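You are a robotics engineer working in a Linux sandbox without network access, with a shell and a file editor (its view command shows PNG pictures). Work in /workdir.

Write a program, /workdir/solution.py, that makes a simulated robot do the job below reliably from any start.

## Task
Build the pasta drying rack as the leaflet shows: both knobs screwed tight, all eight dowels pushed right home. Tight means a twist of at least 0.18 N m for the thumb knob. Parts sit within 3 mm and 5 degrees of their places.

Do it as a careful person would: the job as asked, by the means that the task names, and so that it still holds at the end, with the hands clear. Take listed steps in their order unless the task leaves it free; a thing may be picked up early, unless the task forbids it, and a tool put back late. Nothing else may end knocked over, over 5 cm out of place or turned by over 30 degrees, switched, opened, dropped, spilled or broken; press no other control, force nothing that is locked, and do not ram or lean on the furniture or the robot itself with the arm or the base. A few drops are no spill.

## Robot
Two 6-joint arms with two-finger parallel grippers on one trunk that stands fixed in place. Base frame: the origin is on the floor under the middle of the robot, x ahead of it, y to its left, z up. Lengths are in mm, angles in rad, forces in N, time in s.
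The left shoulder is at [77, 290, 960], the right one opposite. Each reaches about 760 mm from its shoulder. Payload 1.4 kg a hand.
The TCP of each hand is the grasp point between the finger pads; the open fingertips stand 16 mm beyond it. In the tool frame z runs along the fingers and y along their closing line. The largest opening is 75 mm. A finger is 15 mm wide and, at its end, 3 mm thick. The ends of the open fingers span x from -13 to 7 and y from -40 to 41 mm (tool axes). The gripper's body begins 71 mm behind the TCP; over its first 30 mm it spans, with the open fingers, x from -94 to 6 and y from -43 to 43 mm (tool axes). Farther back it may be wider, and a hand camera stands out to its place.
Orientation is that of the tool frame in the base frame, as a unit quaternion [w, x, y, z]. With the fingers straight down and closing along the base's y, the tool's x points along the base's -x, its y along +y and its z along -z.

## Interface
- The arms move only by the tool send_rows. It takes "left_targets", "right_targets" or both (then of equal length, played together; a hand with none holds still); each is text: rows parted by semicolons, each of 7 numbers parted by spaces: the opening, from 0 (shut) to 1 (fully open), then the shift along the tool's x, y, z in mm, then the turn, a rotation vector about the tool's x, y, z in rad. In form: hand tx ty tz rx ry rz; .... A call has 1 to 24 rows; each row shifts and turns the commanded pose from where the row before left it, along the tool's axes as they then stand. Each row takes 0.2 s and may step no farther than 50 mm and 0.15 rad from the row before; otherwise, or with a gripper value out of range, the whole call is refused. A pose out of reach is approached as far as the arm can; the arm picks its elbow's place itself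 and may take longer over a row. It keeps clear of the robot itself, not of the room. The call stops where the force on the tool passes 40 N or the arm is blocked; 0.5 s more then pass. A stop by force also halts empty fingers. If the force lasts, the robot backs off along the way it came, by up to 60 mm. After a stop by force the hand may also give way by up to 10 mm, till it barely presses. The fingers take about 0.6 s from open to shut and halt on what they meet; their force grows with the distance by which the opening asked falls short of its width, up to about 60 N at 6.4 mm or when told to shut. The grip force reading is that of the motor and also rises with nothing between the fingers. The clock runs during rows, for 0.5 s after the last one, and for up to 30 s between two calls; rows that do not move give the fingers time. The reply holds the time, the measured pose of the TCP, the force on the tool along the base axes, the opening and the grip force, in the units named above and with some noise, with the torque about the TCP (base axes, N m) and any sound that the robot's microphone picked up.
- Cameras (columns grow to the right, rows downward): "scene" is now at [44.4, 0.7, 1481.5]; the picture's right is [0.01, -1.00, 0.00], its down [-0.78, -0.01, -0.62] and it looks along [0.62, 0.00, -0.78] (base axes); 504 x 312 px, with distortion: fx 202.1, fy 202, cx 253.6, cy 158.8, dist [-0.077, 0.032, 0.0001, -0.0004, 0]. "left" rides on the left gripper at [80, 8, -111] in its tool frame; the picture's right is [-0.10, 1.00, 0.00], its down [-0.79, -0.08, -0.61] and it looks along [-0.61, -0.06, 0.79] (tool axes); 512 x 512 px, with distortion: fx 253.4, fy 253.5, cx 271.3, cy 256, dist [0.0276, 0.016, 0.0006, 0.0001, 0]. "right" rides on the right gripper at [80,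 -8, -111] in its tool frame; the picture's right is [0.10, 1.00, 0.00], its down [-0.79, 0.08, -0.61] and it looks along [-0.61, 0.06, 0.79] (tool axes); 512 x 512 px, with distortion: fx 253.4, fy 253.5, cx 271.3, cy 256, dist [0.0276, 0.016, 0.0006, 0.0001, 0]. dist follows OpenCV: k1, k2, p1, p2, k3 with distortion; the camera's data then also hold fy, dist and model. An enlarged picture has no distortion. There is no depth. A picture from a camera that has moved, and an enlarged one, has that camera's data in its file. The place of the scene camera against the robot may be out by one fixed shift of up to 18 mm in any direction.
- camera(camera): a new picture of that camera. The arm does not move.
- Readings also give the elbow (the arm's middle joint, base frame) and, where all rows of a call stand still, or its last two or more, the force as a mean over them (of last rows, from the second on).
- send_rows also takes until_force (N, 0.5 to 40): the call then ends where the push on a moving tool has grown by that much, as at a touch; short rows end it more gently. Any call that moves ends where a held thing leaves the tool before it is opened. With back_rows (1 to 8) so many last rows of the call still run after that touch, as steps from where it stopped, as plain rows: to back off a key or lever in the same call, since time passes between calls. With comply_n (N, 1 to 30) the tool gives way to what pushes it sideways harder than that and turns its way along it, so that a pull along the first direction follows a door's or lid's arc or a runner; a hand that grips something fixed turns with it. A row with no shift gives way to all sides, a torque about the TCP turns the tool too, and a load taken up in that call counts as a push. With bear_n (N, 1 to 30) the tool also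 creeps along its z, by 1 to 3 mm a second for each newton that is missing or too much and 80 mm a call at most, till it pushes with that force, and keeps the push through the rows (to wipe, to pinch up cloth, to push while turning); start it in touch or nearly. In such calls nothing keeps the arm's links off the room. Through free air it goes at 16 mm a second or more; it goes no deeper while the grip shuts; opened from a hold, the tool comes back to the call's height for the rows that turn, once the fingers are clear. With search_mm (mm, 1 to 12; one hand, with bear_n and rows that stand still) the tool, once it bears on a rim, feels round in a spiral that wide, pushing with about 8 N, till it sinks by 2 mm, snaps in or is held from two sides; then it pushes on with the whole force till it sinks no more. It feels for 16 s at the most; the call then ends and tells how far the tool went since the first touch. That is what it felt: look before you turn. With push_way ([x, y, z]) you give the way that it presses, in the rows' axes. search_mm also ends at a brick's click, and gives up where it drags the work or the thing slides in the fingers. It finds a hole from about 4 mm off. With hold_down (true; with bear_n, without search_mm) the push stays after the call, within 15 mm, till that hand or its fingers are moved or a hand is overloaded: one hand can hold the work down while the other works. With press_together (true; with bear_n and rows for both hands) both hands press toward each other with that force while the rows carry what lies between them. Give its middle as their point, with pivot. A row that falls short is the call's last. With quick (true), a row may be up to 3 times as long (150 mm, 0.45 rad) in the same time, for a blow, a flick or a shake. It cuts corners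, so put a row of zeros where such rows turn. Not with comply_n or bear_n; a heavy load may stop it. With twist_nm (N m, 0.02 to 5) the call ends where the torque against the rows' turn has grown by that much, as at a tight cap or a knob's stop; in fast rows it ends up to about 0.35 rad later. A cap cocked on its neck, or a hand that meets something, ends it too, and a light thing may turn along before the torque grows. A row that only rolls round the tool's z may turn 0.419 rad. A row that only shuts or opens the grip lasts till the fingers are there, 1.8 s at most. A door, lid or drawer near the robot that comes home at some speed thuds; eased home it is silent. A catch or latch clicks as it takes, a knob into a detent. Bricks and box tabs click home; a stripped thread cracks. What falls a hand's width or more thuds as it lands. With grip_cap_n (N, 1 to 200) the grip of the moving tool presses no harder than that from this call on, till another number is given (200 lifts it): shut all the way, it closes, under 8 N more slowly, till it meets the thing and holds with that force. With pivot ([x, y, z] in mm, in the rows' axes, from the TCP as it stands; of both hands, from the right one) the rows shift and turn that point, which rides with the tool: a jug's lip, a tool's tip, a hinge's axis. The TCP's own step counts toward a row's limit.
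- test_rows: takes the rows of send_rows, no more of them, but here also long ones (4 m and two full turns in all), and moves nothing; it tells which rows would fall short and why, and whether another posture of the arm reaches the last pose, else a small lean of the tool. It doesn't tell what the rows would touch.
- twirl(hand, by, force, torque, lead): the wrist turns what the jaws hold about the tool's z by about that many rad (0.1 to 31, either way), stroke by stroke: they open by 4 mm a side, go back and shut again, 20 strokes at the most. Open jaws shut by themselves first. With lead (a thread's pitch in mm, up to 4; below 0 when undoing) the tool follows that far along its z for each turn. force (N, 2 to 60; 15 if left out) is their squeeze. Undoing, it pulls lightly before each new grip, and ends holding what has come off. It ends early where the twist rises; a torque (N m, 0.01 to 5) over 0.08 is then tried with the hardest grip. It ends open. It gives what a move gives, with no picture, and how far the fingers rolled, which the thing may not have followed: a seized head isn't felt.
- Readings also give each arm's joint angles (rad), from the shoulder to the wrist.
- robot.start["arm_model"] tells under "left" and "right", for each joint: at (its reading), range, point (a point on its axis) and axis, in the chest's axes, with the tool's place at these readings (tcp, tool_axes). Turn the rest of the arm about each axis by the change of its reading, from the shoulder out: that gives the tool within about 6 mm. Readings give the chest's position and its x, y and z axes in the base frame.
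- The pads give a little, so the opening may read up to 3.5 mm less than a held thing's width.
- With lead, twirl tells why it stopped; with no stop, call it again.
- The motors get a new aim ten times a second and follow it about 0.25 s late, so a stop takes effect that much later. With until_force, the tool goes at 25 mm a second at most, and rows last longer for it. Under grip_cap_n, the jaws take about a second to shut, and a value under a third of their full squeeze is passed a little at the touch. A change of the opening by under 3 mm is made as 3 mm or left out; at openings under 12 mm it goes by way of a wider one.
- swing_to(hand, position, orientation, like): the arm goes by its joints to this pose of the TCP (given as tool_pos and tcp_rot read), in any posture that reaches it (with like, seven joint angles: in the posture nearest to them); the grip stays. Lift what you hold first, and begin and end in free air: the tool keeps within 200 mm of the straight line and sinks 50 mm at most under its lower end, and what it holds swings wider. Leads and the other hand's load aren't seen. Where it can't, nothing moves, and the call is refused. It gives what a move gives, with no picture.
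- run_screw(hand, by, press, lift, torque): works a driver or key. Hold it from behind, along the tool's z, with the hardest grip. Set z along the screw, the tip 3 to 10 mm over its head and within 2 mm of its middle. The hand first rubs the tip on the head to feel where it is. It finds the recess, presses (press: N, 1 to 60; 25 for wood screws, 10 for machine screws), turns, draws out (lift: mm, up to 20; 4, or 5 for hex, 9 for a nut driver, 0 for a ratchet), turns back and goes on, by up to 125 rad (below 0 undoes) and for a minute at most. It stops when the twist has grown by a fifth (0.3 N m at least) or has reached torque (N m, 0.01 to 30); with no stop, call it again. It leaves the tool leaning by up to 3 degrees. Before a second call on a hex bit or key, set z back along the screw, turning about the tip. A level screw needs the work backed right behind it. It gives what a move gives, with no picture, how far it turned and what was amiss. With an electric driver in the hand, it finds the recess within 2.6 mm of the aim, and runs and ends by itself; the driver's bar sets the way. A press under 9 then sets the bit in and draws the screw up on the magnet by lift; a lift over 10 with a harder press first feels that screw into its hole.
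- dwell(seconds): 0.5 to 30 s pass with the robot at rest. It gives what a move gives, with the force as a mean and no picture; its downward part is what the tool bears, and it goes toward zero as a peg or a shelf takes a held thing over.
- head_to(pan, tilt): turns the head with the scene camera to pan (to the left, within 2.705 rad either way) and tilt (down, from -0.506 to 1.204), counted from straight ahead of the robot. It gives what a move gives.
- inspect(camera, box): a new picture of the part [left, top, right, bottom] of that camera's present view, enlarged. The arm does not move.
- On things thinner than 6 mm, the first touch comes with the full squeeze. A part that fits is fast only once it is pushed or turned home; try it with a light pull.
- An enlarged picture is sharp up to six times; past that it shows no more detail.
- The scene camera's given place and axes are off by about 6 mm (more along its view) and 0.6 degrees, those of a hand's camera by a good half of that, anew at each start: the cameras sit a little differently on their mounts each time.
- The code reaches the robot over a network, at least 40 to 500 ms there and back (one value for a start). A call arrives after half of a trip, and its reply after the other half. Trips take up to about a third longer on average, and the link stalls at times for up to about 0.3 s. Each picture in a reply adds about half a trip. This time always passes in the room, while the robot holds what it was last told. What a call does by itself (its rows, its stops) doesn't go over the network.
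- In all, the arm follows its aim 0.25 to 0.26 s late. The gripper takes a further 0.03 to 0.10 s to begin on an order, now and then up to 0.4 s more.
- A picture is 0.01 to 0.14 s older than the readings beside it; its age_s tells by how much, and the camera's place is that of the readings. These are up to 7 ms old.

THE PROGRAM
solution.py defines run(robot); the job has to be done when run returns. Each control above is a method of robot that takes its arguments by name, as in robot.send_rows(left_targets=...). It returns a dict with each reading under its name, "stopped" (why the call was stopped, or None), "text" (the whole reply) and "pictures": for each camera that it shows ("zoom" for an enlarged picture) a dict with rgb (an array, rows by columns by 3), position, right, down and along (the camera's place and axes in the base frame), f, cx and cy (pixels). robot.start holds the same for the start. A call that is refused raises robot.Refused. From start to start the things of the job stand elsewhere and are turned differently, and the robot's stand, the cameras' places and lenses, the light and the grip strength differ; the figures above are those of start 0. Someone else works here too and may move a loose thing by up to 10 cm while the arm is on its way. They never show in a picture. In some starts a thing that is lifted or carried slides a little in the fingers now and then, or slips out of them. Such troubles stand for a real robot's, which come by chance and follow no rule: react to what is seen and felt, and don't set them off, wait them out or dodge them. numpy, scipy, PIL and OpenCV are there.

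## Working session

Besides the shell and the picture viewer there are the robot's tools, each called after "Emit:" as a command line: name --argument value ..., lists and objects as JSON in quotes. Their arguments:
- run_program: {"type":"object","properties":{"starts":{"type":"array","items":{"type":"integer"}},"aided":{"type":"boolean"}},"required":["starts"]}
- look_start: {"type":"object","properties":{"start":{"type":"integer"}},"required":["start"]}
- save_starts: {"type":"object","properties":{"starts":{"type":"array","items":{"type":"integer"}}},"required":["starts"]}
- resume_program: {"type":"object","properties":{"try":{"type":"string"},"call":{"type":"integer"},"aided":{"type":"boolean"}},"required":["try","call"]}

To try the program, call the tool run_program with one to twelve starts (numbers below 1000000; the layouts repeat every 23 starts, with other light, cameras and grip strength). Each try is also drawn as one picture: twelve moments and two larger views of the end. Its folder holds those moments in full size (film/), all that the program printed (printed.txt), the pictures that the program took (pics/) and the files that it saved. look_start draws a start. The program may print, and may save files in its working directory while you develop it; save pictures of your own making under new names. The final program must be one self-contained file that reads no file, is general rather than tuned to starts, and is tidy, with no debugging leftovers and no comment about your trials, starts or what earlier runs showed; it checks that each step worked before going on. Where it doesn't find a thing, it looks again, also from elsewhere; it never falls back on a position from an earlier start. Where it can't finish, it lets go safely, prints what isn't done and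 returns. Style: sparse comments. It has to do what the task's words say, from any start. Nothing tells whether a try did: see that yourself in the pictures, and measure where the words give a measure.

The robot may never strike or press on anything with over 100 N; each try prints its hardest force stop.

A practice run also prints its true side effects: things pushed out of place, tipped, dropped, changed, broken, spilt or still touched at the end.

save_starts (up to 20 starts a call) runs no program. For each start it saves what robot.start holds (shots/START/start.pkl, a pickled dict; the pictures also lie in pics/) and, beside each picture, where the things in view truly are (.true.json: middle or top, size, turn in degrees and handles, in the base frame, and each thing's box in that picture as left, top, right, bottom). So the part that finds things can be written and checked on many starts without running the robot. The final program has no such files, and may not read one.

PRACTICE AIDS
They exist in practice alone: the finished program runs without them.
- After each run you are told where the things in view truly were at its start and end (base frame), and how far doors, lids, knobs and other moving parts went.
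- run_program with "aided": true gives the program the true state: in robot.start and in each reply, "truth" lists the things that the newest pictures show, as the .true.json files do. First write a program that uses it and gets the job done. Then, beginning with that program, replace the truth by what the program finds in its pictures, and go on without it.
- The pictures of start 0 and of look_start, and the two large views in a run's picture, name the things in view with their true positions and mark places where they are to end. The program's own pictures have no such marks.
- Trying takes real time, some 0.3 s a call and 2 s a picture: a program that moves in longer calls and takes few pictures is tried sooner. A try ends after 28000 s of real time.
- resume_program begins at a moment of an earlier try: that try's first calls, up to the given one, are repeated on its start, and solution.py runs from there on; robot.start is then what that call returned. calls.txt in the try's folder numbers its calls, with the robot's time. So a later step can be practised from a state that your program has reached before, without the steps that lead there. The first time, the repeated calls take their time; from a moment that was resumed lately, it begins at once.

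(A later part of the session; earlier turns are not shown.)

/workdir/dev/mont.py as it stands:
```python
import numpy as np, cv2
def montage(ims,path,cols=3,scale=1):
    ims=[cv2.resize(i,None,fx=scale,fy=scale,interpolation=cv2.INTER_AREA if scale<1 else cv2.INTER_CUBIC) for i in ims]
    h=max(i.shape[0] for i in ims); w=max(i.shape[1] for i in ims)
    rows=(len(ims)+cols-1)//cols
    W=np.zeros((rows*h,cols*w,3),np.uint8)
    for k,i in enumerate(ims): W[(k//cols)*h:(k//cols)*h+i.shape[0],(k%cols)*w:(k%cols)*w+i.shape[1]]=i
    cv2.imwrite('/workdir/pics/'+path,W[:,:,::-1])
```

```bash
cd /workdir; cat src/i_hand.py src/j_feed.py
```

```text
from h_scene import *

IN_GRIP = spread((0.6, 2.5, 0.6), (1.5, 1, 2))
CREEPS = spread((0.2, 0.03, 0.2), (0.04, 0.2, 0.04))
SLID = spread((4, 0.2, 4), (0.5, 5, 0.5))
FINGER_CORNER = np.array([6.0, 0, 16])
PAD_POINTS = ((0, (0, 0, 4)), (0.02, (1, 0, 9)), (0.06, (3, 0, 12.5)), (0.06, (-4, 0, 12.5)))
STAND_OFF, LIFT, CLEAR = 45.0, 48.0, 1.2
BACKS = np.array([shift(0, 0, -back) for back in (0, 15, 30, STAND_OFF)])


def corner_at(R, point):
    """The tool pose that puts the fingers' lowest corner at the point."""
    return pose(R, np.asarray(point, float) - R @ FINGER_CORNER)


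def ease(margin):
    return np.minimum(margin, 0.25) + 0.05 * margin


def any_grips(shape):
    """All sorts of (cost, tool pose in the part's axes) to which the open hand can come."""
    grips = [(cost + extra, handle @ turned(EY, angle) @ shift(-np.array(pad, float)))
             for cost, handle in shape.handles for angle in range(0, 360, 10) for extra, pad in PAD_POINTS]
    balls = hand_balls(shape.opening)
    return [(cost, G) for cost, G in grips
            if min((box_distance(apply(G, balls[:, :3]), np.eye(4), *box) - balls[:, 3]).min() for box in shape.boxes) > 2]


class Handler(Scene):
    """Plans grips, and takes and lets go of parts.

    Grips are (cost, tool pose in the part's axes); goals are (cost, the part's poses on the way in, ending at home).
    """

    def holder(self, bodies):
        return next((arm for arm in (self.left, self.right) if arm.held in bodies), None)

    def deliveries(self, arm, body, grips, goals):
        """The grips with which the arm can bring the body to a goal, as (margin, cost, grip, number of the goal)."""
        if not goals:
            return [(1.0, cost, grip, None) for cost, grip in grips]
        room, found = self.room(arm, ignore=[body], width=body.shape.opening, alone=True), []
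        costs, ways = np.array([cost for cost, _ in goals]), np.array([way for _, way in goals])
        for cost, grip in grips:
            Q, margin = arm.ik(ways @ grip)
            margin = margin.min(1)
            k = next((k for k in np.argsort(costs - ease(margin)) if margin[k] > 0.04 and room.clearance(Q[k]).min() > CLEAR), None)
            if k is not None:
                found.append((margin[k], cost + costs[k], grip, k))
        return found

    def pickings(self, bodies, grips, goals=()):
        """Yields (arm, body, symmetry, grip, number of the goal) for lying bodies, the best first."""
        S, options, rooms = np.array(bodies[0].shape.symmetries), [], {}
        for arm in (self.left, self.right):
            rooms[arm] = self.room(arm, width=bodies[0].shape.opening, alone=True)
            for body in (body for body in bodies if body.known):
                far = np.linalg.norm(body.point(*body.shape.middle) - arm.points[0]) / 4000
                for margin, cost, grip, k in self.deliveries(arm, body, grips, goals):
                    X = body.pose() @ S @ grip
                    reach = np.minimum(arm.ik(np.array([X, X @ BACKS[-1], shift(0, 0, LIFT) @ X]))[1].min(0), margin)
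                    options += [(ease(reach[s]) - cost - far, arm, body, S[s], grip, k) for s in np.flatnonzero(reach > 0.04)]
        for merit, arm, body, symmetry, grip, k in sorted(options, key=lambda option: -option[0]):
            if rooms[arm].clearance(arm.ik(body.pose() @ symmetry @ grip @ BACKS)[0]).min() > CLEAR:
                yield arm, body, symmetry, grip, k

    def plan(self, bodies, grips, goals):
        """The best (arm, body, symmetry, grip, number of the goal) for one of the bodies, held or lying; or None."""
        arm = self.holder(bodies)
        if arm is None:
            return next(self.pickings(bodies, grips, goals), None)
        body, now = arm.held, inv(arm.held.value)
        found = self.deliveries(arm, body, [(0.0, inv(S) @ now) for S in body.shape.symmetries], goals)
        if not found:
            return None
        _, _, grip, k = max(found, key=lambda one: ease(one[0]) - one[1])
        return arm, body, now @ inv(grip), grip, k

    @contextmanager
    def supposing(self, body, parent, local):
        arms = (self.left, self.right)
        before, held = self.world.filter.snapshot(), [arm.held for arm in arms]
        body.place(parent, local, np.zeros(6))
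        for arm in arms:
            arm.held = body if arm is parent else None
        try:
            yield
        finally:
            self.world.filter.restore(before)
            self.left.held, self.right.held = held

    def free_place(self, arm, grips=None, goals=None):
        """A pose in which the held part can be laid on the board; if goals are given, one from which it can get there."""
        body, B = arm.held, self.board.pose()
        shape, rng = body.shape, self.world.rng
        count = 6000
        turns = np.array([turned(EZ, yaw) @ shape.rest for yaw in range(0, 360, 10)])
        X = turns[rng.integers(len(turns), size=count)] @ np.array(shape.symmetries)[rng.integers(len(shape.symmetries), size=count)]
        X[:, :3, 3] += np.c_[rng.uniform(-0.5, 0.5, (count, 2)) * BOARD[:2], rng.choice([0.5, 4], count)]
        outline = shape.corners @ X[:, :3, :3].transpose(0, 2, 1) + X[:, None, :3, 3]
        X = B @ X[(np.abs(outline[..., :2]) < BOARD[:2] / 2 - 12).all((1, 2))]
        tools = X @ inv(body.value)
        Q, margin = arm.ik(tools)
        margin = np.minimum(margin, arm.ik(shift(0, 0, LIFT) @ tools)[1])
        room, balls = self.room(arm, ignore=[body], width=shape.opening, alone=True), shape.balls()
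        things = [(b.pose(), *box) for b in self.world.bodies if b.known and b not in (body, self.board) for box in b.shape.boxes]
        tried = 0
        for k in np.argsort(-ease(margin) + 0.02 * (X[:, 2, 3] - B[2, 3] - shape.rest[2, 3]))[:min((margin > 0.06).sum(), 600)]:
            points = apply(X[k], balls[:, :3])
            if min((box_distance(points, *thing) - balls[:, 3]).min() for thing in things) < 22 \
                    or room.clearance(arm.ik(tools[k] @ BACKS)[0]).min() < CLEAR:
                continue
            with self.supposing(body, self.board, inv(B) @ X[k]):
                if not goals or self.plan([body], grips, goals):
                    return X[k]
            tried += 1
            if tried > 25:
                break
        return None

    def meeting(self, giver, grips, goals=()):
        """Where the held part can be passed to the other hand, as (pose of the part, symmetry, the new grip); or None."""
        body, taker, rng = giver.held, self.other(giver), self.world.rng
        now, theirs, mine = inv(body.value), hand_balls(body.shape.opening), hand_balls(body.shape.opening)
        options = []
        for _, cost, grip, _ in self.deliveries(taker, body, grips, goals):
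            for S in body.shape.symmetries:
                apart = (cdist(apply(body.value @ S @ grip, mine[:, :3]), theirs[:, :3]) - mine[:, 3:] - theirs[:, 3]).min()
                if apart > 4:
                    options.append((cost - min(apart, 25) / 150 + 0.03 * rng.random(), S, grip))
        X = np.tile(np.eye(4), (12000, 1, 1))
        X[:, :3, :3] = Rotation.from_quat(rng.standard_normal((len(X), 4))).as_matrix()
        X[:, :3, 3] = rng.uniform((290, -200, 930), (520, 200, 1200), (len(X), 3)) - X[:, :3, :3] @ np.array(body.shape.middle)
        spare = np.minimum(giver.ik(X @ now)[1], giver.ik(X @ now @ BACKS[-1])[1])
        X, spare = X[spare > 0.12], spare[spare > 0.12]
        rooms = self.room(giver, alone=True), self.room(taker, alone=True)
        for _, S, grip in sorted(options, key=lambda option: option[0])[:30]:
            T = X @ S @ grip
            margin = np.minimum(np.minimum(taker.ik(T)[1], taker.ik(T @ BACKS[-1])[1]), spare)
            for k in np.argsort(-margin)[:min((margin > 0.12).sum(), 40)]:
                Qg, Qt = giver.ik(X[k] @ now @ BACKS)[0], taker.ik(T[k] @ BACKS)[0]
                (A, ra), (B, rb) = giver.balls(Qg[0], 60), taker.balls(Qt[0], 60)
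                apart = cdist(A[0], B[0]) - ra[:, None] - rb
                if min(rooms[0].clearance(Qg).min(), rooms[1].clearance(Qt).min()) > 30 and apart[np.add.outer(ra, rb) > 45].min() > 25:
                    return X[k], S, grip
        return None

    def way_on(self, arm, grips, goals):
        """What to do with a part that is held in a way that does not suit its goals; None if nothing helps."""
        X = self.free_place(arm, grips, goals)
        if X is not None:
            return lambda: self.lay_down(arm, X)
        found = self.meeting(arm, grips, goals)
        return found and (lambda: self.pass_on(arm, *found))

    def fetch(self, bodies, grips, goals):
        """Takes up a part that lies awkwardly, in whatever way leads on."""
        mixed = [(cost + 0.08 * self.world.rng.random(), grip) for cost, grip in any_grips(bodies[0].shape)]
        picks = list(islice(self.pickings(bodies, mixed), 48))[::4]
        if not picks:
            for body in bodies:
                body.known = False
            raise Trouble(f"no {bodies[0].name} lies where a hand can take it")

        def leads_on(arm, body, symmetry, grip, _):
            with self.supposing(body, arm, inv(symmetry @ grip)):
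                return self.plan([body], grips, goals) or self.way_on(arm, grips, goals)

        arm, body, symmetry, grip, _ = next((pick for pick in picks if leads_on(*pick)), picks[0])
        print('   fetch', arm.side, body.name, len(picks), grip[:3, 3], grip[:3, 2])
        body.relabel(symmetry)
        self.take(arm, body, grip)

    def regrip(self, arm, grips, goals):
        self.find_held(arm)
        action = self.way_on(arm, grips, goals)
        found = not action and self.meeting(arm, any_grips(arm.held.shape))
        if action:
            action()
        elif found:
            self.pass_on(arm, *found)
        else:
            self.lay_down(arm)

    def lay_down(self, arm, X=None):
        body = arm.held
        X = self.free_place(arm) if X is None else X
        if X is None:
            raise Trouble(f"there is no place to lay the {body.name} down")
        print('   lay down', arm.side, body.name, X[:3, 3])
        hand = self.hand_for(arm, body, X)
        self.go(arm, shift(0, 0, LIFT) @ hand)
        self.line(arm, shift(0, 0, 14) @ hand, 10)
        self.settle(arm, shift(0, 0, 14) @ hand, 1.3)
        self.nudge(arm, -EZ * 15, pace=4)
        local = inv(self.board.pose()) @ X
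        body.place(self.board, shift(0, 0, body.shape.rest[2, 3] - local[2, 3]) @ local, np.zeros(6))
        body.loosen(ON_BOARD, flat(body.point(*body.shape.middle)))
        self.draw_back(arm, body.shape.opening)

    def pass_on(self, giver, X, symmetry, grip):
        body, taker = giver.held, self.other(giver)
        print('   pass on', giver.side, body.name, X[:3, 3], grip[:3, 3], grip[:3, 2])
        self.park(taker)
        self.travel(giver, self.hand_for(giver, body, X))
        body.relabel(symmetry)
        self.travel(taker, body.pose() @ grip @ BACKS[-1], body.shape.opening)
        self.find_held(giver, self.pictures(apply(body.pose(), body.shape.corners), None, 25), (CREEPS, SLID))
        self.close_on(taker, body, grip)
        self.draw_back(giver, body.shape.opening)
        self.park(giver)

    def find_held(self, arm, views=None, slides=(CREEPS, SLID, SLID * 3)):
        """Measures a part in the fingers, where it may have slid."""
        body = arm.held
        if views is None:
            views = self.pictures(apply(body.pose(), body.shape.corners), [arm.camera, self.world.head], 25)
        report = self.world.fit_best(views, [body], [lambda s=s: body.loosen(s, arm.pose()) for s in slides])
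        return agreement(report) > 0.5

    def go(self, arm, X, opening=None):
        """Travels, after sending the other arm away if it is in the way."""
        Q = arm.ik(X[None])[0]
        if self.room(arm).clearance(Q)[0] < min(self.room(arm, alone=True).clearance(Q)[0], 30):
            self.park(self.other(arm))
        try:
            self.travel(arm, X, opening)
        except NoWay:
            self.park(self.other(arm))
            self.travel(arm, X, opening)

    def draw_near(self, arm, body, grip):
        X = self.stand_off(arm, body.pose() @ grip)
        if np.linalg.norm(gap(arm.pose(), X)[0]) > 8:
            self.go(arm, X, body.shape.opening)

    def take(self, arm, body, grip, lift=LIFT):
        shape = body.shape
        self.go(arm, self.stand_off(arm, body.pose() @ grip), shape.opening)
        before = body.pose() @ grip
        views = self.pictures(apply(body.pose(), shape.corners), [arm.camera, self.world.head], 15)
        changes = [lambda s=s: body.loosen(s, flat(body.point(*shape.middle))) for s in (JOSTLED, SHOVED, RAISED)]
        bodies = [b for b in self.world.bodies if b is body or not (b.fitted and b in self.dowels)]
        if self.world.fit_best(views, bodies, changes).get(body, (0, 0))[0] < 0.6:
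            body.known = body.fitted
            raise Trouble(f"the {body.name} is not where it was")
        if np.linalg.norm(gap(before, body.pose() @ grip)[0]) > 9:
            raise Moved(f"the {body.name} does not keep still")
        self.close_on(arm, body, grip)
        if lift:
            self.line(arm, shift(0, 0, lift) @ arm.pose(), 10)

    def reach_in(self, arm, X):
        self.play(arm, [self.aim_for(arm, between(X, self.stand_off(arm, X), t)) for t in (0.78, 0.5, 0.27, 0.11, 0.04)])
        self.settle(arm, X, 1.3)

    def close_on(self, arm, body, grip):
        shape = body.shape
        try:
            self.reach_in(arm, body.pose() @ grip)
            self.grip(arm, 0)
            if not -4.5 < arm.width - shape.across(grip[:3, 1]) < 2:
                raise Trouble(f"the {body.name} is not in the fingers")
        except Trouble:
            self.draw_back(arm, shape.opening)
            raise
        body.attach(arm)
        body.loosen(IN_GRIP, arm.pose())
        for point in shape.centre_line(apply(inv(body.value), (0, 0, 5))):
            body.pin(point, EY, 0.0, 0.25)
        arm.held = body

    def stand_off(self, arm, X):
        """A pose within reach from which the open fingers can go straight to X."""
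        level = unit(X[:3, 2] * (1, 1, 0))
        ways = (-X[:3, 2], unit(EZ - X[:3, 2]), unit(0.4 * EZ - level), unit(0.15 * EZ - level))
        poses = np.array([shift(way * STAND_OFF) @ X @ turned(EY, -tip) for tip in (0, 6) for way in ways])
        return poses[np.minimum(arm.ik(poses)[1], 0.03).argmax()]

    def draw_back(self, arm, opening):
        arm.held = None
        self.grip(arm, opening)
        self.line(arm, self.stand_off(arm, arm.pose()), 15)

    def hand_for(self, arm, body, X):
        """The tool pose that puts a held body at X."""
        return X @ inv(body.pose()) @ arm.pose()
from i_hand import *

HOVER = 28.0


class Feed:
    """Leads a held part along a line to its seat on the rack, and learns on the way what friction and sag leave over.

    Distances count from home, against the way in.
    """

    def __init__(self, job, arm, base, seat, ways=()):
        self.job, self.arm, self.body, self.base, self.seat = job, arm, arm.held, base, seat
        self.shape, self.trim, self.probe = self.body.shape, np.zeros(6), np.zeros(3)
        self.tip, self.ways = np.mean(self.shape.tips, 0), ways
        self.out = self.distance()

    def goal(self):
        return shift(self.probe) @ self.base.pose() @ self.seat

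    def way(self):
        return self.goal()[:3, :3] @ self.shape.way

    def mouths(self):
        return apply(self.goal(), self.shape.tips) - self.way() * self.shape.depth

    def miss(self):
        G, X = self.goal(), self.body.pose()
        return apply(G, self.tip) - apply(X, self.tip), gap(X, G)[1]

    def distance(self):
        return self.miss()[0] @ self.way()

    def aside(self):
        return self.miss()[0] - self.way() * self.distance()

    def doubt(self):
        """How far the tip may be off across the way."""
        H = skew(self.way()) @ self.body.rows_against(self.base, self.tip)
        return np.sqrt(np.linalg.eigvalsh(H @ self.body.filter.P @ H.T).max())

    def hand(self, out, side=0.0):
        G = self.goal()
        X = shift(self.trim[:3] + side - self.way() * out) @ turn_about(apply(G, self.tip), self.trim[3:]) @ G
        return self.job.hand_for(self.arm, self.body, X)

    def aim(self, out, force=0.0, side=0.0):
        return self.job.aim_for(self.arm, self.hand(out, side), [(self.way() * force, self.body.point(*self.tip))])

    def move(self, out, force=0.0, pace=10.0):
        self.out = out
        return self.job.play(self.arm, self.job.steps(self.arm.aim, self.aim(out, force), pace, 0.04))

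    def look(self, wide=False):
        """Measures the part against the rack; either may have shifted."""
        job, body = self.job, self.body
        hands = [self.arm.camera, job.other(self.arm).camera]
        views = job.pictures(np.vstack([apply(body.pose(), self.shape.corners), self.mouths()]),
                             [job.world.head] + hands[:1 + wide], 20)
        for mouth, tip in zip(self.mouths(), apply(body.pose(), self.shape.tips)) if not wide else ():
            views += job.pictures([mouth + self.way() * 25, tip - self.way() * 40], hands, 30)
        if agreement(job.find_rack(views, scales=(1, 10, 40))) < 0.55:
            raise Trouble("the rack is not where it should be")
        if not job.find_held(self.arm, views, (CREEPS, SLID, SLID * 3)[:2 + wide]):
            raise Trouble(f"the {body.name} is not where it should be")

    def is_in(self, leeway=0.0):
        """Whether the tips are in; if so, that tells where they are."""
        if self.distance() > self.shape.depth - 3 or np.linalg.norm(self.aside()) > 3 + leeway * self.doubt():
            return False
        across = np.eye(3) - np.outer(self.way(), self.way())
        self.body.filter.measure(across @ self.body.rows_against(self.base, self.tip), self.aside(), 0.4)
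        return True

    def arrive(self, *wishes):
        """Brings the part before its seat and has the other hand's camera look on from each wish in turn."""
        job, watcher = self.job, self.job.other(self.arm)
        self.out = self.shape.depth + HOVER
        job.go(self.arm, self.hand(self.out))
        busy = [job.hand_for(self.arm, self.body, self.goal() @ X) for X in self.ways]
        for number, wish in enumerate(wishes or [None]):
            if wish:
                job.vantage(watcher, self.mouths(), watcher.sign * wish[0], *wish[1:], keep_off=busy)
            if number == 0:
                self.look(wide=True)
            self.look()
            if self.doubt() < 0.3:
                break

    def approach(self, until, step, gain, lag=9.0):
        """Steps on until so far from home; False if something holds it up."""
        while self.distance() > until:
            if self.distance() - self.out > lag:
                return False
            self.trim += gain * np.r_[self.aside(), self.miss()[1]]
            self.move(self.out - step)
        return True

    def line_up(self, anew=False):
        self.move(self.shape.depth + (15 if anew else 20))
        self.approach(self.shape.depth + 9, 2.0, 0.35)
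        if not anew:
            self.look()
        return self.approach(self.shape.depth + 2.5, 1.2, 0.22)

    def wiggle(self, force, radius):
        u = unit(np.cross(self.way(), [0.6, 0.5, 0.6]))
        turns = np.linspace(0, 0.999, 17)[1:]
        sides = [(u * np.cos(t * 4.5 * np.pi) + np.cross(self.way(), u) * np.sin(t * 4.5 * np.pi)) * radius * np.sin(t * np.pi) ** 0.6
                 for t in turns]
        self.move(self.distance() - 3, force)
        self.job.play(self.arm, [self.aim(self.out, force, side) for side in sides])

    def feel_in(self, drags):
        """Sets the tips on the rim and draws them lightly across it; once they sink they are no longer steered."""
        depth, free, stuck = self.shape.depth, self.trim.copy(), 0
        self.approach(depth - 5, 2.0, 0.0, 6.5)
        while self.distance() > depth - 5 and drags > 0 and stuck < 4:
            if self.distance() < depth - 1.1:
                stuck += 1
                self.trim[:3] = 0.5 * (self.trim[:3] + free[:3] - self.aside())
                self.move(self.distance() - 4, 0.4 * stuck)
            else:
                drags -= 1
                self.trim[:3] += 0.6 * self.aside()
                self.move(self.distance() - 2.5, 0.5)
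        self.trim[:3] = free[:3] - self.aside()
        self.move(self.distance() - 1.5)
        return free

    def enter(self, drags=7):
        """Brings the tips in. A touch on the rim tells their depth, which sharpens the pictures for the next try."""
        depth = self.shape.depth
        for attempt in range(10):
            self.line_up(attempt > 0)
            free = self.feel_in(drags)
            self.probe = np.zeros(3)
            self.look()
            if self.is_in():
                return
            if abs(self.distance() - depth) < 1.0:
                rows = self.way() @ self.body.rows_against(self.base, self.tip)
                self.body.filter.measure(rows, self.distance() - depth + 0.2, 0.25)
            if self.distance() < depth - 1.1:
                self.probe = -self.aside()
            elif attempt >= 1:
                u = unit(np.cross(self.way(), [0.6, 0.5, 0.6]))
                self.probe = rot(self.way() * 2.4 * attempt) @ u * (0.7 + 0.1 * attempt)
            self.move(self.distance() + 4)
            self.trim = free
        raise Trouble(f"the {self.body.name} would not go in")

    def press_home(self):
        """Pushes the part home, or at least so far in that it can be let go."""
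        for attempt in range(4):
            if attempt:
                self.trim[:3] = -self.aside() + 0.5 * (self.trim[:3] + self.aside())
                self.wiggle(self.shape.push, 2.5)
            self.approach(0.0, 3.0, 0.0, 6.0)
            self.move(self.distance() - 2, self.shape.push)
            self.move(self.distance() - 1.5)
            self.look()
            if not self.is_in(2) or self.distance() < 1.2 + 0.25 * attempt:
                break
        if self.distance() > self.shape.depth - 9 or not self.is_in(2):
            raise Trouble(f"the {self.body.name} would not go home")

    def back_out(self):
        """Draws the part clear of the rack; False if it sticks there."""
        while self.distance() < self.shape.depth + 15:
            self.move(max(self.out, self.distance()) + 4)
            if self.out - self.distance() > 12:
                self.move(self.distance())
                return False
        return True

    def holds_fast(self):
        """Lifts the part a little and sees whether the rack comes along."""
        job, X, level = self.job, self.arm.aim, self.distance()
        for _ in range(6):
            if self.distance() < level + 2:
                job.nudge(self.arm, -self.way() * 2.5)
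        views = job.pictures([self.mouths()[0] + EZ * 25, self.mouths()[0] - EZ * 45], None, 30)
        before = job.world.filter.snapshot()
        job.beam.loosen(spread((0.3, 0.3, 2), (0.3, 1, 0.2)))
        job.world.fit(views, [self.body, job.beam])
        risen = apply(inv(job.beam.pose()), self.body.point())[2] - BEAM[2] / 2 - (STUD_TOP - POST_TOP - BEAM[2])
        job.world.filter.restore(before)
        print('   pull: hand rose', round(self.distance() - level, 2), 'from', round(level, 2), 'risen', round(risen, 2), 'aim', gap(X, self.arm.aim)[0])
        if risen > 1.5:
            return False
        job.play(self.arm, [X])
        return True
```

```bash
cd /workdir; cat dev/dbg.py; cat dev/driver.txt; cat dev/build.py; ls runs | tail -20; du -sh runs; df -h /workdir | tail -1
```

```text
VERBOSE=False
import re,sys,pickle,time,os,glob,traceback; sys.path.insert(0,'/workdir/src')
import importlib
last=sorted(glob.glob('/workdir/src/[a-z]_*.py'))[-1]
globals().update({k:v for k,v in vars(importlib.import_module(os.path.basename(last)[:-3])).items() if not k.startswith('__')})
from mont import montage
np.set_printoptions(precision=2,suppress=True,linewidth=200)
def overlay(w,view,bodies=None):
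    bodies=[b for b in bodies or w.bodies if b.known and b.shape.colour]
    im=view.rgb.astype(np.uint8).copy()
    s=w.matches(view,bodies,3)
    for u,o,st,sg in zip(s['uv'],s['offset'],s['strength'],s['sigma']):
        ok=st>.2 and abs(o)<0.8+1.3*sg
        cv2.circle(im,tuple((u*16).astype(int).tolist()),14,(0,255,0) if ok else (255,0,255),-1,cv2.LINE_AA,4)
    return im
CENTRE={'post':(0,0,112),'knob':(0,0,8.5),'board':(0,0,2)}
def compare(job,names=None):
    out=[]
    for b in job.world.bodies:
        if not b.shape.colour or not b.known or (names and b.name not in names): continue
        c=b.point(*CENTRE.get(b.name,(0,0,0)))
        ts=[t for t in job.truth.values() if t['name'].endswith(b.name)]
        if ts:
            t=min(ts,key=lambda t:np.linalg.norm(c-t['centre']))
            out.append('%s %s'%(b.name,np.round(c-t['centre'],1)))
    print('  est-true:',' '.join(out))
def watch(job,pics=True,fits=True):
    """Logs fits, calls and overlays of a job."""
    job.truth={}; job.count=0; job.nfit=0; t0=time.time()
    os.makedirs('ov',exist_ok=True)
    fit=job.world.fit; call=job.call
    def call2(name,**k):
        r=call(name,**k); job.count+=1
        if r.get('truth') is not None and 'pictures' in r and r['pictures']:
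            if job.truth_clock!=job.reply['clock']: job.truth={}
            job.truth_clock=job.reply['clock']
            for t in r['truth']: job.truth[t['name'],tuple(t['centre'])]=t
        if any(w in r.get('text','') for w in ('thud','click','crack','sound')): print('  [%d] HEARD'%job.count,[l for l in r['text'].split('\n') if any(w in l for w in ('thud','click','crack','sound'))])
        if r.get('stopped'): print('  [%d] STOPPED'%job.count,r['stopped'])
        if name in ('send_rows','swing_to'):
            odd=[l for l in r['text'].split('\n') if l.strip() and not l.startswith(('left_','right_','chest','head','clock','truth'))]
            a=job.world.arms[k.get('hand') or ('left' if 'left_targets' in k else 'right')]
            d,w=gap(a.read_pose,a.aim)
            if VERBOSE or any(re.search('short|reach|limit|clear|block|stop',l) for l in odd) or np.linalg.norm(d)>16: print('  [%d] TEXT'%job.count,a.side,'lag',d.round(1),(w/DEG).round(1),'q',a.q.round(2),odd)
        return r
    def fit2(views,bodies=None,*a):
        t=time.time(); rep=fit(views,bodies,*a); job.nfit+=1
        if fits: print('  fit%d [%d] %s t=%.0f (%.1fs) s=%.1f'%(job.nfit,job.count,'+'.join(v.camera.name[0]+'%.0f'%(v.f[0]/250) for v in views),job.reply['clock'],time.time()-t,job.world.surprise),' '.join('%s:%.2f/%d'%(b.name[:2],a,n) for b,(a,n) in rep.items() if n>2))
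        if pics:
            for i,v in enumerate(views): cv2.imwrite('ov/%03d_%d.jpg'%(job.nfit,i),overlay(job.world,v,bodies)[:,:,::-1],[1,92])
        return rep
    job.truth_clock=-1; job.call=call2; job.world.fit=fit2; job.world.surprise=0
def arms(job):
    for a in (job.left,job.right):
        sd=np.sqrt(np.diag(job.world.filter.P))
        print('  ',a.side,a.value[:3],a.value[3:14]/DEG,'sd',sd[a.index][:3],sd[a.index][3:14]/DEG,'cam',a.camera.value[:3,3],sd[a.camera.index][:3],a.camera.cast)
def save(job,name):
    """Checkpoint for resume_program."""
    d={k:v for k,v in job.__dict__.items() if k not in ('robot','call')}
    fit=job.world.__dict__.pop('fit')
    os.makedirs('/workdir/ck',exist_ok=True)
    pickle.dump(d,open('/workdir/ck/%s.pkl'%name,'wb'))
    job.world.fit=fit
    print('CHECKPOINT',name,'call',job.count,'t',job.reply['clock'])
def load(cls,robot,name,**k):
    job=cls.__new__(cls); job.__dict__.update(pickle.load(open('/workdir/ck/%s.pkl'%name,'rb'))); job.robot=robot
    c,n=job.count,job.nfit
    print('LOADED',name,'call',c,'t',job.reply['clock'],'robot t',robot.start.get('clock'))
    watch(job,**k); job.count,job.nfit=c,n
    return job
def st(job,a,tag=''):
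    r=job.reply
    print('  [%d] %s pos'%(job.count,tag),a.pose()[:3,3],'lag',gap(a.read_pose,a.aim)[0],gap(a.read_pose,a.aim)[1]/DEG,'F',job.force(a),'M',r[a.side+'_moment'],'w',a.width,r[a.side+'_finger_force'])
def say(job):
    print('   >>',' | '.join(l for l in job.reply['text'].split('\n') if not l.startswith(('left_','right_','chest','head'))))
def tofile():
    sys.stdout=open('log.txt','w',buffering=1)
def steps(job):
    """Logs each step with a checkpoint before it."""
    def wrap_step(name):
        method=getattr(type(job),name)
        def step(*a):
            own={k:job.__dict__.pop(k) for k in STEPS}
            d={k:v for k,v in job.__dict__.items() if k not in ('robot','call','feed','cpu')}
            fit=job.world.__dict__.pop('fit'); pickle.dump(d,open('ck%d.pkl'%job.count,'wb')); job.world.fit=fit
            job.__dict__.update(own)
            print('STEP',name,[x for x in a if not isinstance(x,Body)],'call',job.count,'t %.0f'%job.reply['clock'],'real %.0f'%(time.time()-T0))
            try:
                r=method(job,*a)
                if name=='look_over': verdict(job,'LOOK')
                return r
            except Trouble:
                print('   at',' < '.join('%s:%d'%(f.name,f.lineno) for f in traceback.extract_tb(sys.exc_info()[2])[::-1][:5]),'call',job.count); raise
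        return step
    T0=time.time()
    for name in STEPS: setattr(job,name,wrap_step(name))
STEPS=('set_post','set_beam','set_knob','set_dowel','recover','confirm','look_over','straighten')
def resume(robot,run,call,**k):
    job=Job.__new__(Job); job.__dict__.update(pickle.load(open(glob.glob('/workdir/runs/%s*/ck%d.pkl'%(run,call))[0],'rb'))); job.robot=robot; job.feed=None
    if 'board' in job.__dict__: job.world.board=job.__dict__.pop('board')
    for b in job.world.bodies:
        if b.shape is not None: b.shape=type(b.shape)()
    if 'askew' not in job.__dict__:
        job.askew=[]; job.offsets={}; job.nudges=Counter(); job.engaged=None; job.first_views=job.__dict__.get('first_views',[])
        for d in job.dowels:
            if d.fitted:
                S=job.seats[d]; new=job.dowel_seat(round(S[0,3]),np.sign(S[1,3])); U=inv(S)@new
                d.relabel(U); job.seats[d]=new; job.holds[d]=(job.holds[d][0],inv(U)@job.holds[d][1])
    if isinstance(job.tight,set): job.tight={k:0 for k in job.tight}
    job.askew=list(job.askew); job.offsets=job.__dict__.get('offsets',{})
    c,n=job.count,job.nfit
    print('LOADED call',c,'t',job.reply['clock'],'robot t',robot.start.get('clock'))
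    watch(job,**k); job.count,job.nfit=c,n; steps(job)
    return job
def whole(robot,job=None,**k):
    tofile(); trace()
    try:
        if job is None:
            job=Job(robot); watch(job,**k); steps(job); job.prepare(); compare(job); arms(job)
        else: job=job()
        job.build(); job.report(); print('FINISHED call',job.count,'t',job.reply['clock']); verdict(job)
    except Exception: traceback.print_exc(file=sys.stdout)
    sys.stdout.flush(); sys.stdout=sys.__stdout__
    print(''.join(l for l in open('log.txt') if l.startswith(('TROUBLE','The rack','Not done','FINISHED','Traceback')) or 'STOPPED' in l or 'Error' in l))
def fs(f,tag=''):
    a=f.arm; j=f.job
    print('  [%d] %s out %.1f dist %.1f aside'%(j.count,tag,f.out,f.distance()),f.aside().round(1),'ang',(f.miss()[1]/DEG).round(1),'trim',f.trim[:3].round(1),(f.trim[3:]/DEG).round(1),'F',j.force(a),'w %.1f'%a.width)
def trace():
    lk=Feed.look
    def look(self,*a,**k):
        try: lk(self,*a,**k)
        finally:
            print('   look dist %.1f aside'%self.distance(),self.aside().round(1),'doubt %.2f'%self.doubt(),'in hand',self.body.value[:3,3].round(1),(rotvec(self.body.value[:3,:3])/DEG).round(1))
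    Feed.look=look
    mv=Feed.move
    def move(self,out,force=0.0,*a,**k):
        r=mv(self,out,force,*a,**k); fs(self,'F%g'%force); return r
    Feed.move=move
def truth(job,names):
    job.view(job.world.head); compare(job,names)
    print('  true:',[(t['name'][-5:],t['centre'],t['yaw'],t['tilt']) for t in job.truth.values() if t['name'].split()[-1] in names])

def verdict(job,tag='FINISHED'):
    job.view(job.world.head); T=list(job.truth.values()); g=lambda n:[t for t in T if t['name'].endswith(n)]
    if not g('beam') or not all(d.fitted for d in job.dowels): return
    c=np.array(g('beam')[0]['centre']); R=job.beam.pose()[:3,:3]
    D=np.array(sorted([R.T@(np.array(t['centre'])-c) for t in g('dowel')],key=lambda p:(p[1]<0,-p[0])))
    if len(D)!=8: print(tag,'truth dowels',D); return
    E=np.c_[D[:,0]-HOLES*2,np.abs(D[:,1])-77,D[:,2]]
    order=sorted(job.dowels,key=lambda d:(job.seats[d][1,3]<0,-job.seats[d][0,3]))
    print(tag,'truth lean',(c-g('foot')[0]['centre'])[:2],'knobs z',[t['centre'][2] for t in g('knob')],'side',E[:,0].round(1),'out',E[:,1].round(),'z',E[:,2].round())
    if tag=='LOOK': print('LOOK  est. lean %.1f'%job.beam.value[1,3],'side',np.array([d.value[0,3]-job.seats[d][0,3] for d in order]).round(1),'yaws',[t['yaw'] for t in sorted(g('dowel'),key=lambda t:((R.T@(np.array(t['centre'])-c))[1]<0,-t['centre'][0]))],g('beam')[0]['yaw'])
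import sys; sys.path.insert(0,'/workdir/dev')
from dbg import *
def run(robot): whole(robot)
import glob,re,sys,ast
DOC='''"""Builds the pasta drying rack: two posts, the beam, two knobs, then four dowels from each side."""\n'''
out=[]
for f in sorted(glob.glob('/workdir/src/[a-z]_*.py')):
    s=open(f).read()
    s=re.sub(r'^from [a-z]_\w+ import \*\n','',s,flags=re.M)
    s=re.sub(r"^ *print\('(   |TROUBLE).*\n",'',s,flags=re.M)
    out.append(s.strip('\n'))
s=DOC+'\n\n\n'.join(out)+'\n'
ast.parse(s)
open(sys.argv[1] if len(sys.argv)>1 else '/workdir/solution.py','w').write(s)
print(len(s.split('\n')),'lines;',[l.strip() for l in s.split('\n') if 'print(' in l])
050_start3
050_start49
050_start72
050_start9
051_start10
051_start19
051_start26
051_start3
051_start49
052_start22
053_start0
053_start21
053_start3
053_start9
054_start0
055_start0
056_start104
056_start117
056_start120
056_start127
11G	runs
/dev/vda        252G   12G   70G  15% /
```

```bash
cd /workdir; ls runs/056_start120 runs/056_start120/film; cat runs/056_start120/printed.txt; grep -c . runs/056_start120/calls.txt; tail -5 runs/056_start120/calls.txt | cut -c1-200; ls runs/*.png 2>/dev/null | tail -3
```

```text
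runs/056_start120:
calls.txt
film
film.png
pics
printed.txt
solution.py

runs/056_start120/film:
00_0s.png
01_52s.png
02_108s.png
03_190s.png
04_295s.png
05_453s.png
06_664s.png
07_820s.png
08_1014s.png
09_1312s.png
10_1613s.png
11_1924s.png
The rack is built; the knobs took 0.35 and 0.34 N m.
1585
1581 1921.8 s send_rows
1582 1922.7 s swing_to
1583 1923.0 s inspect
1584 1923.3 s inspect
1585 1923.6 s inspect
```

View /workdir/runs/056_start120/film.png

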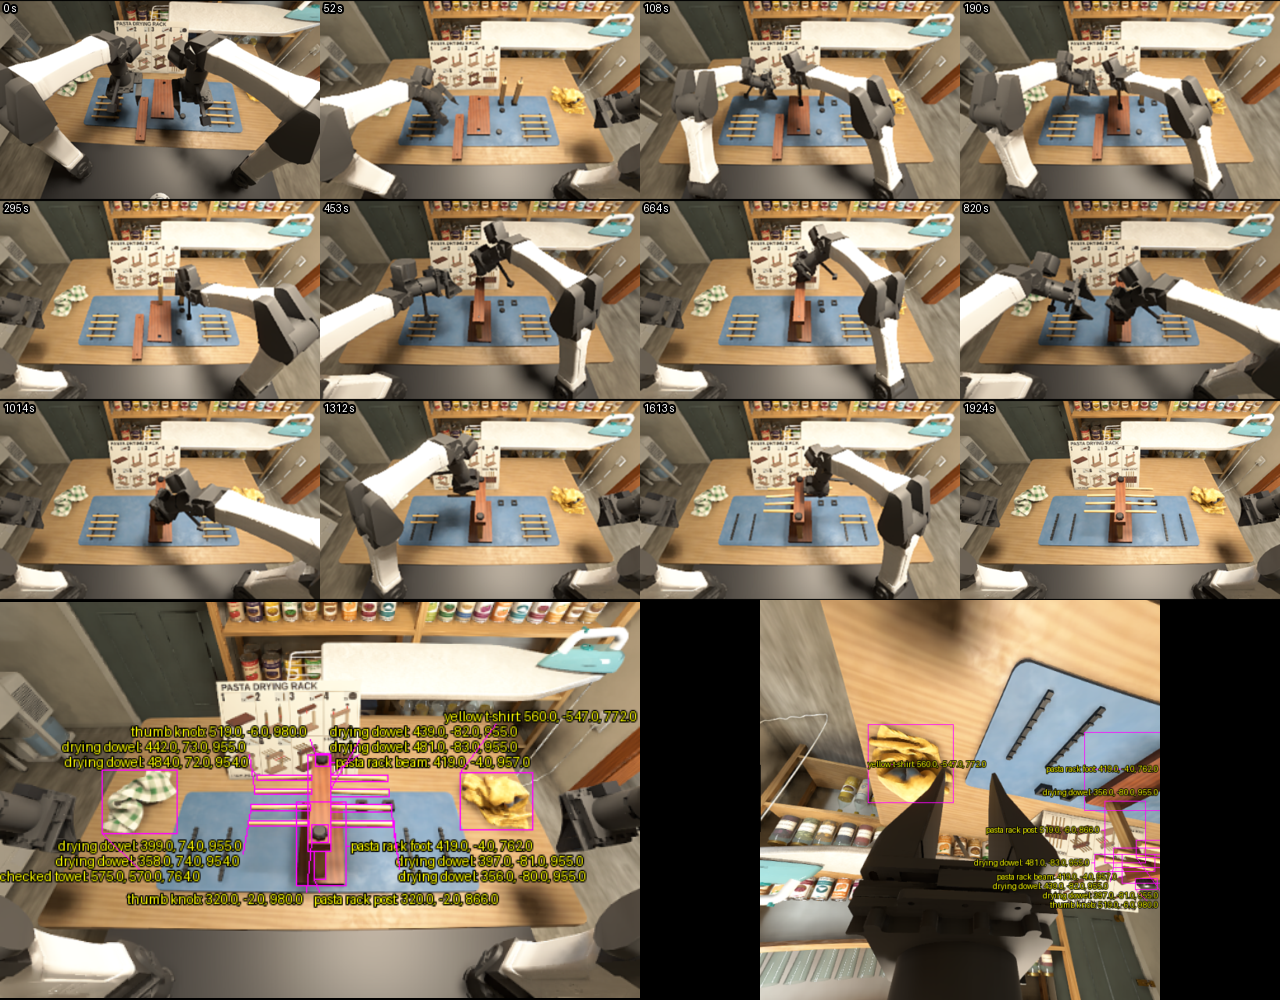

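```bash
cd /workdir; cp solution.py bak/solution_056.py; cp -r src bak/src_056; cp dev/driver.txt solution.py
```

```text
(no output)
```

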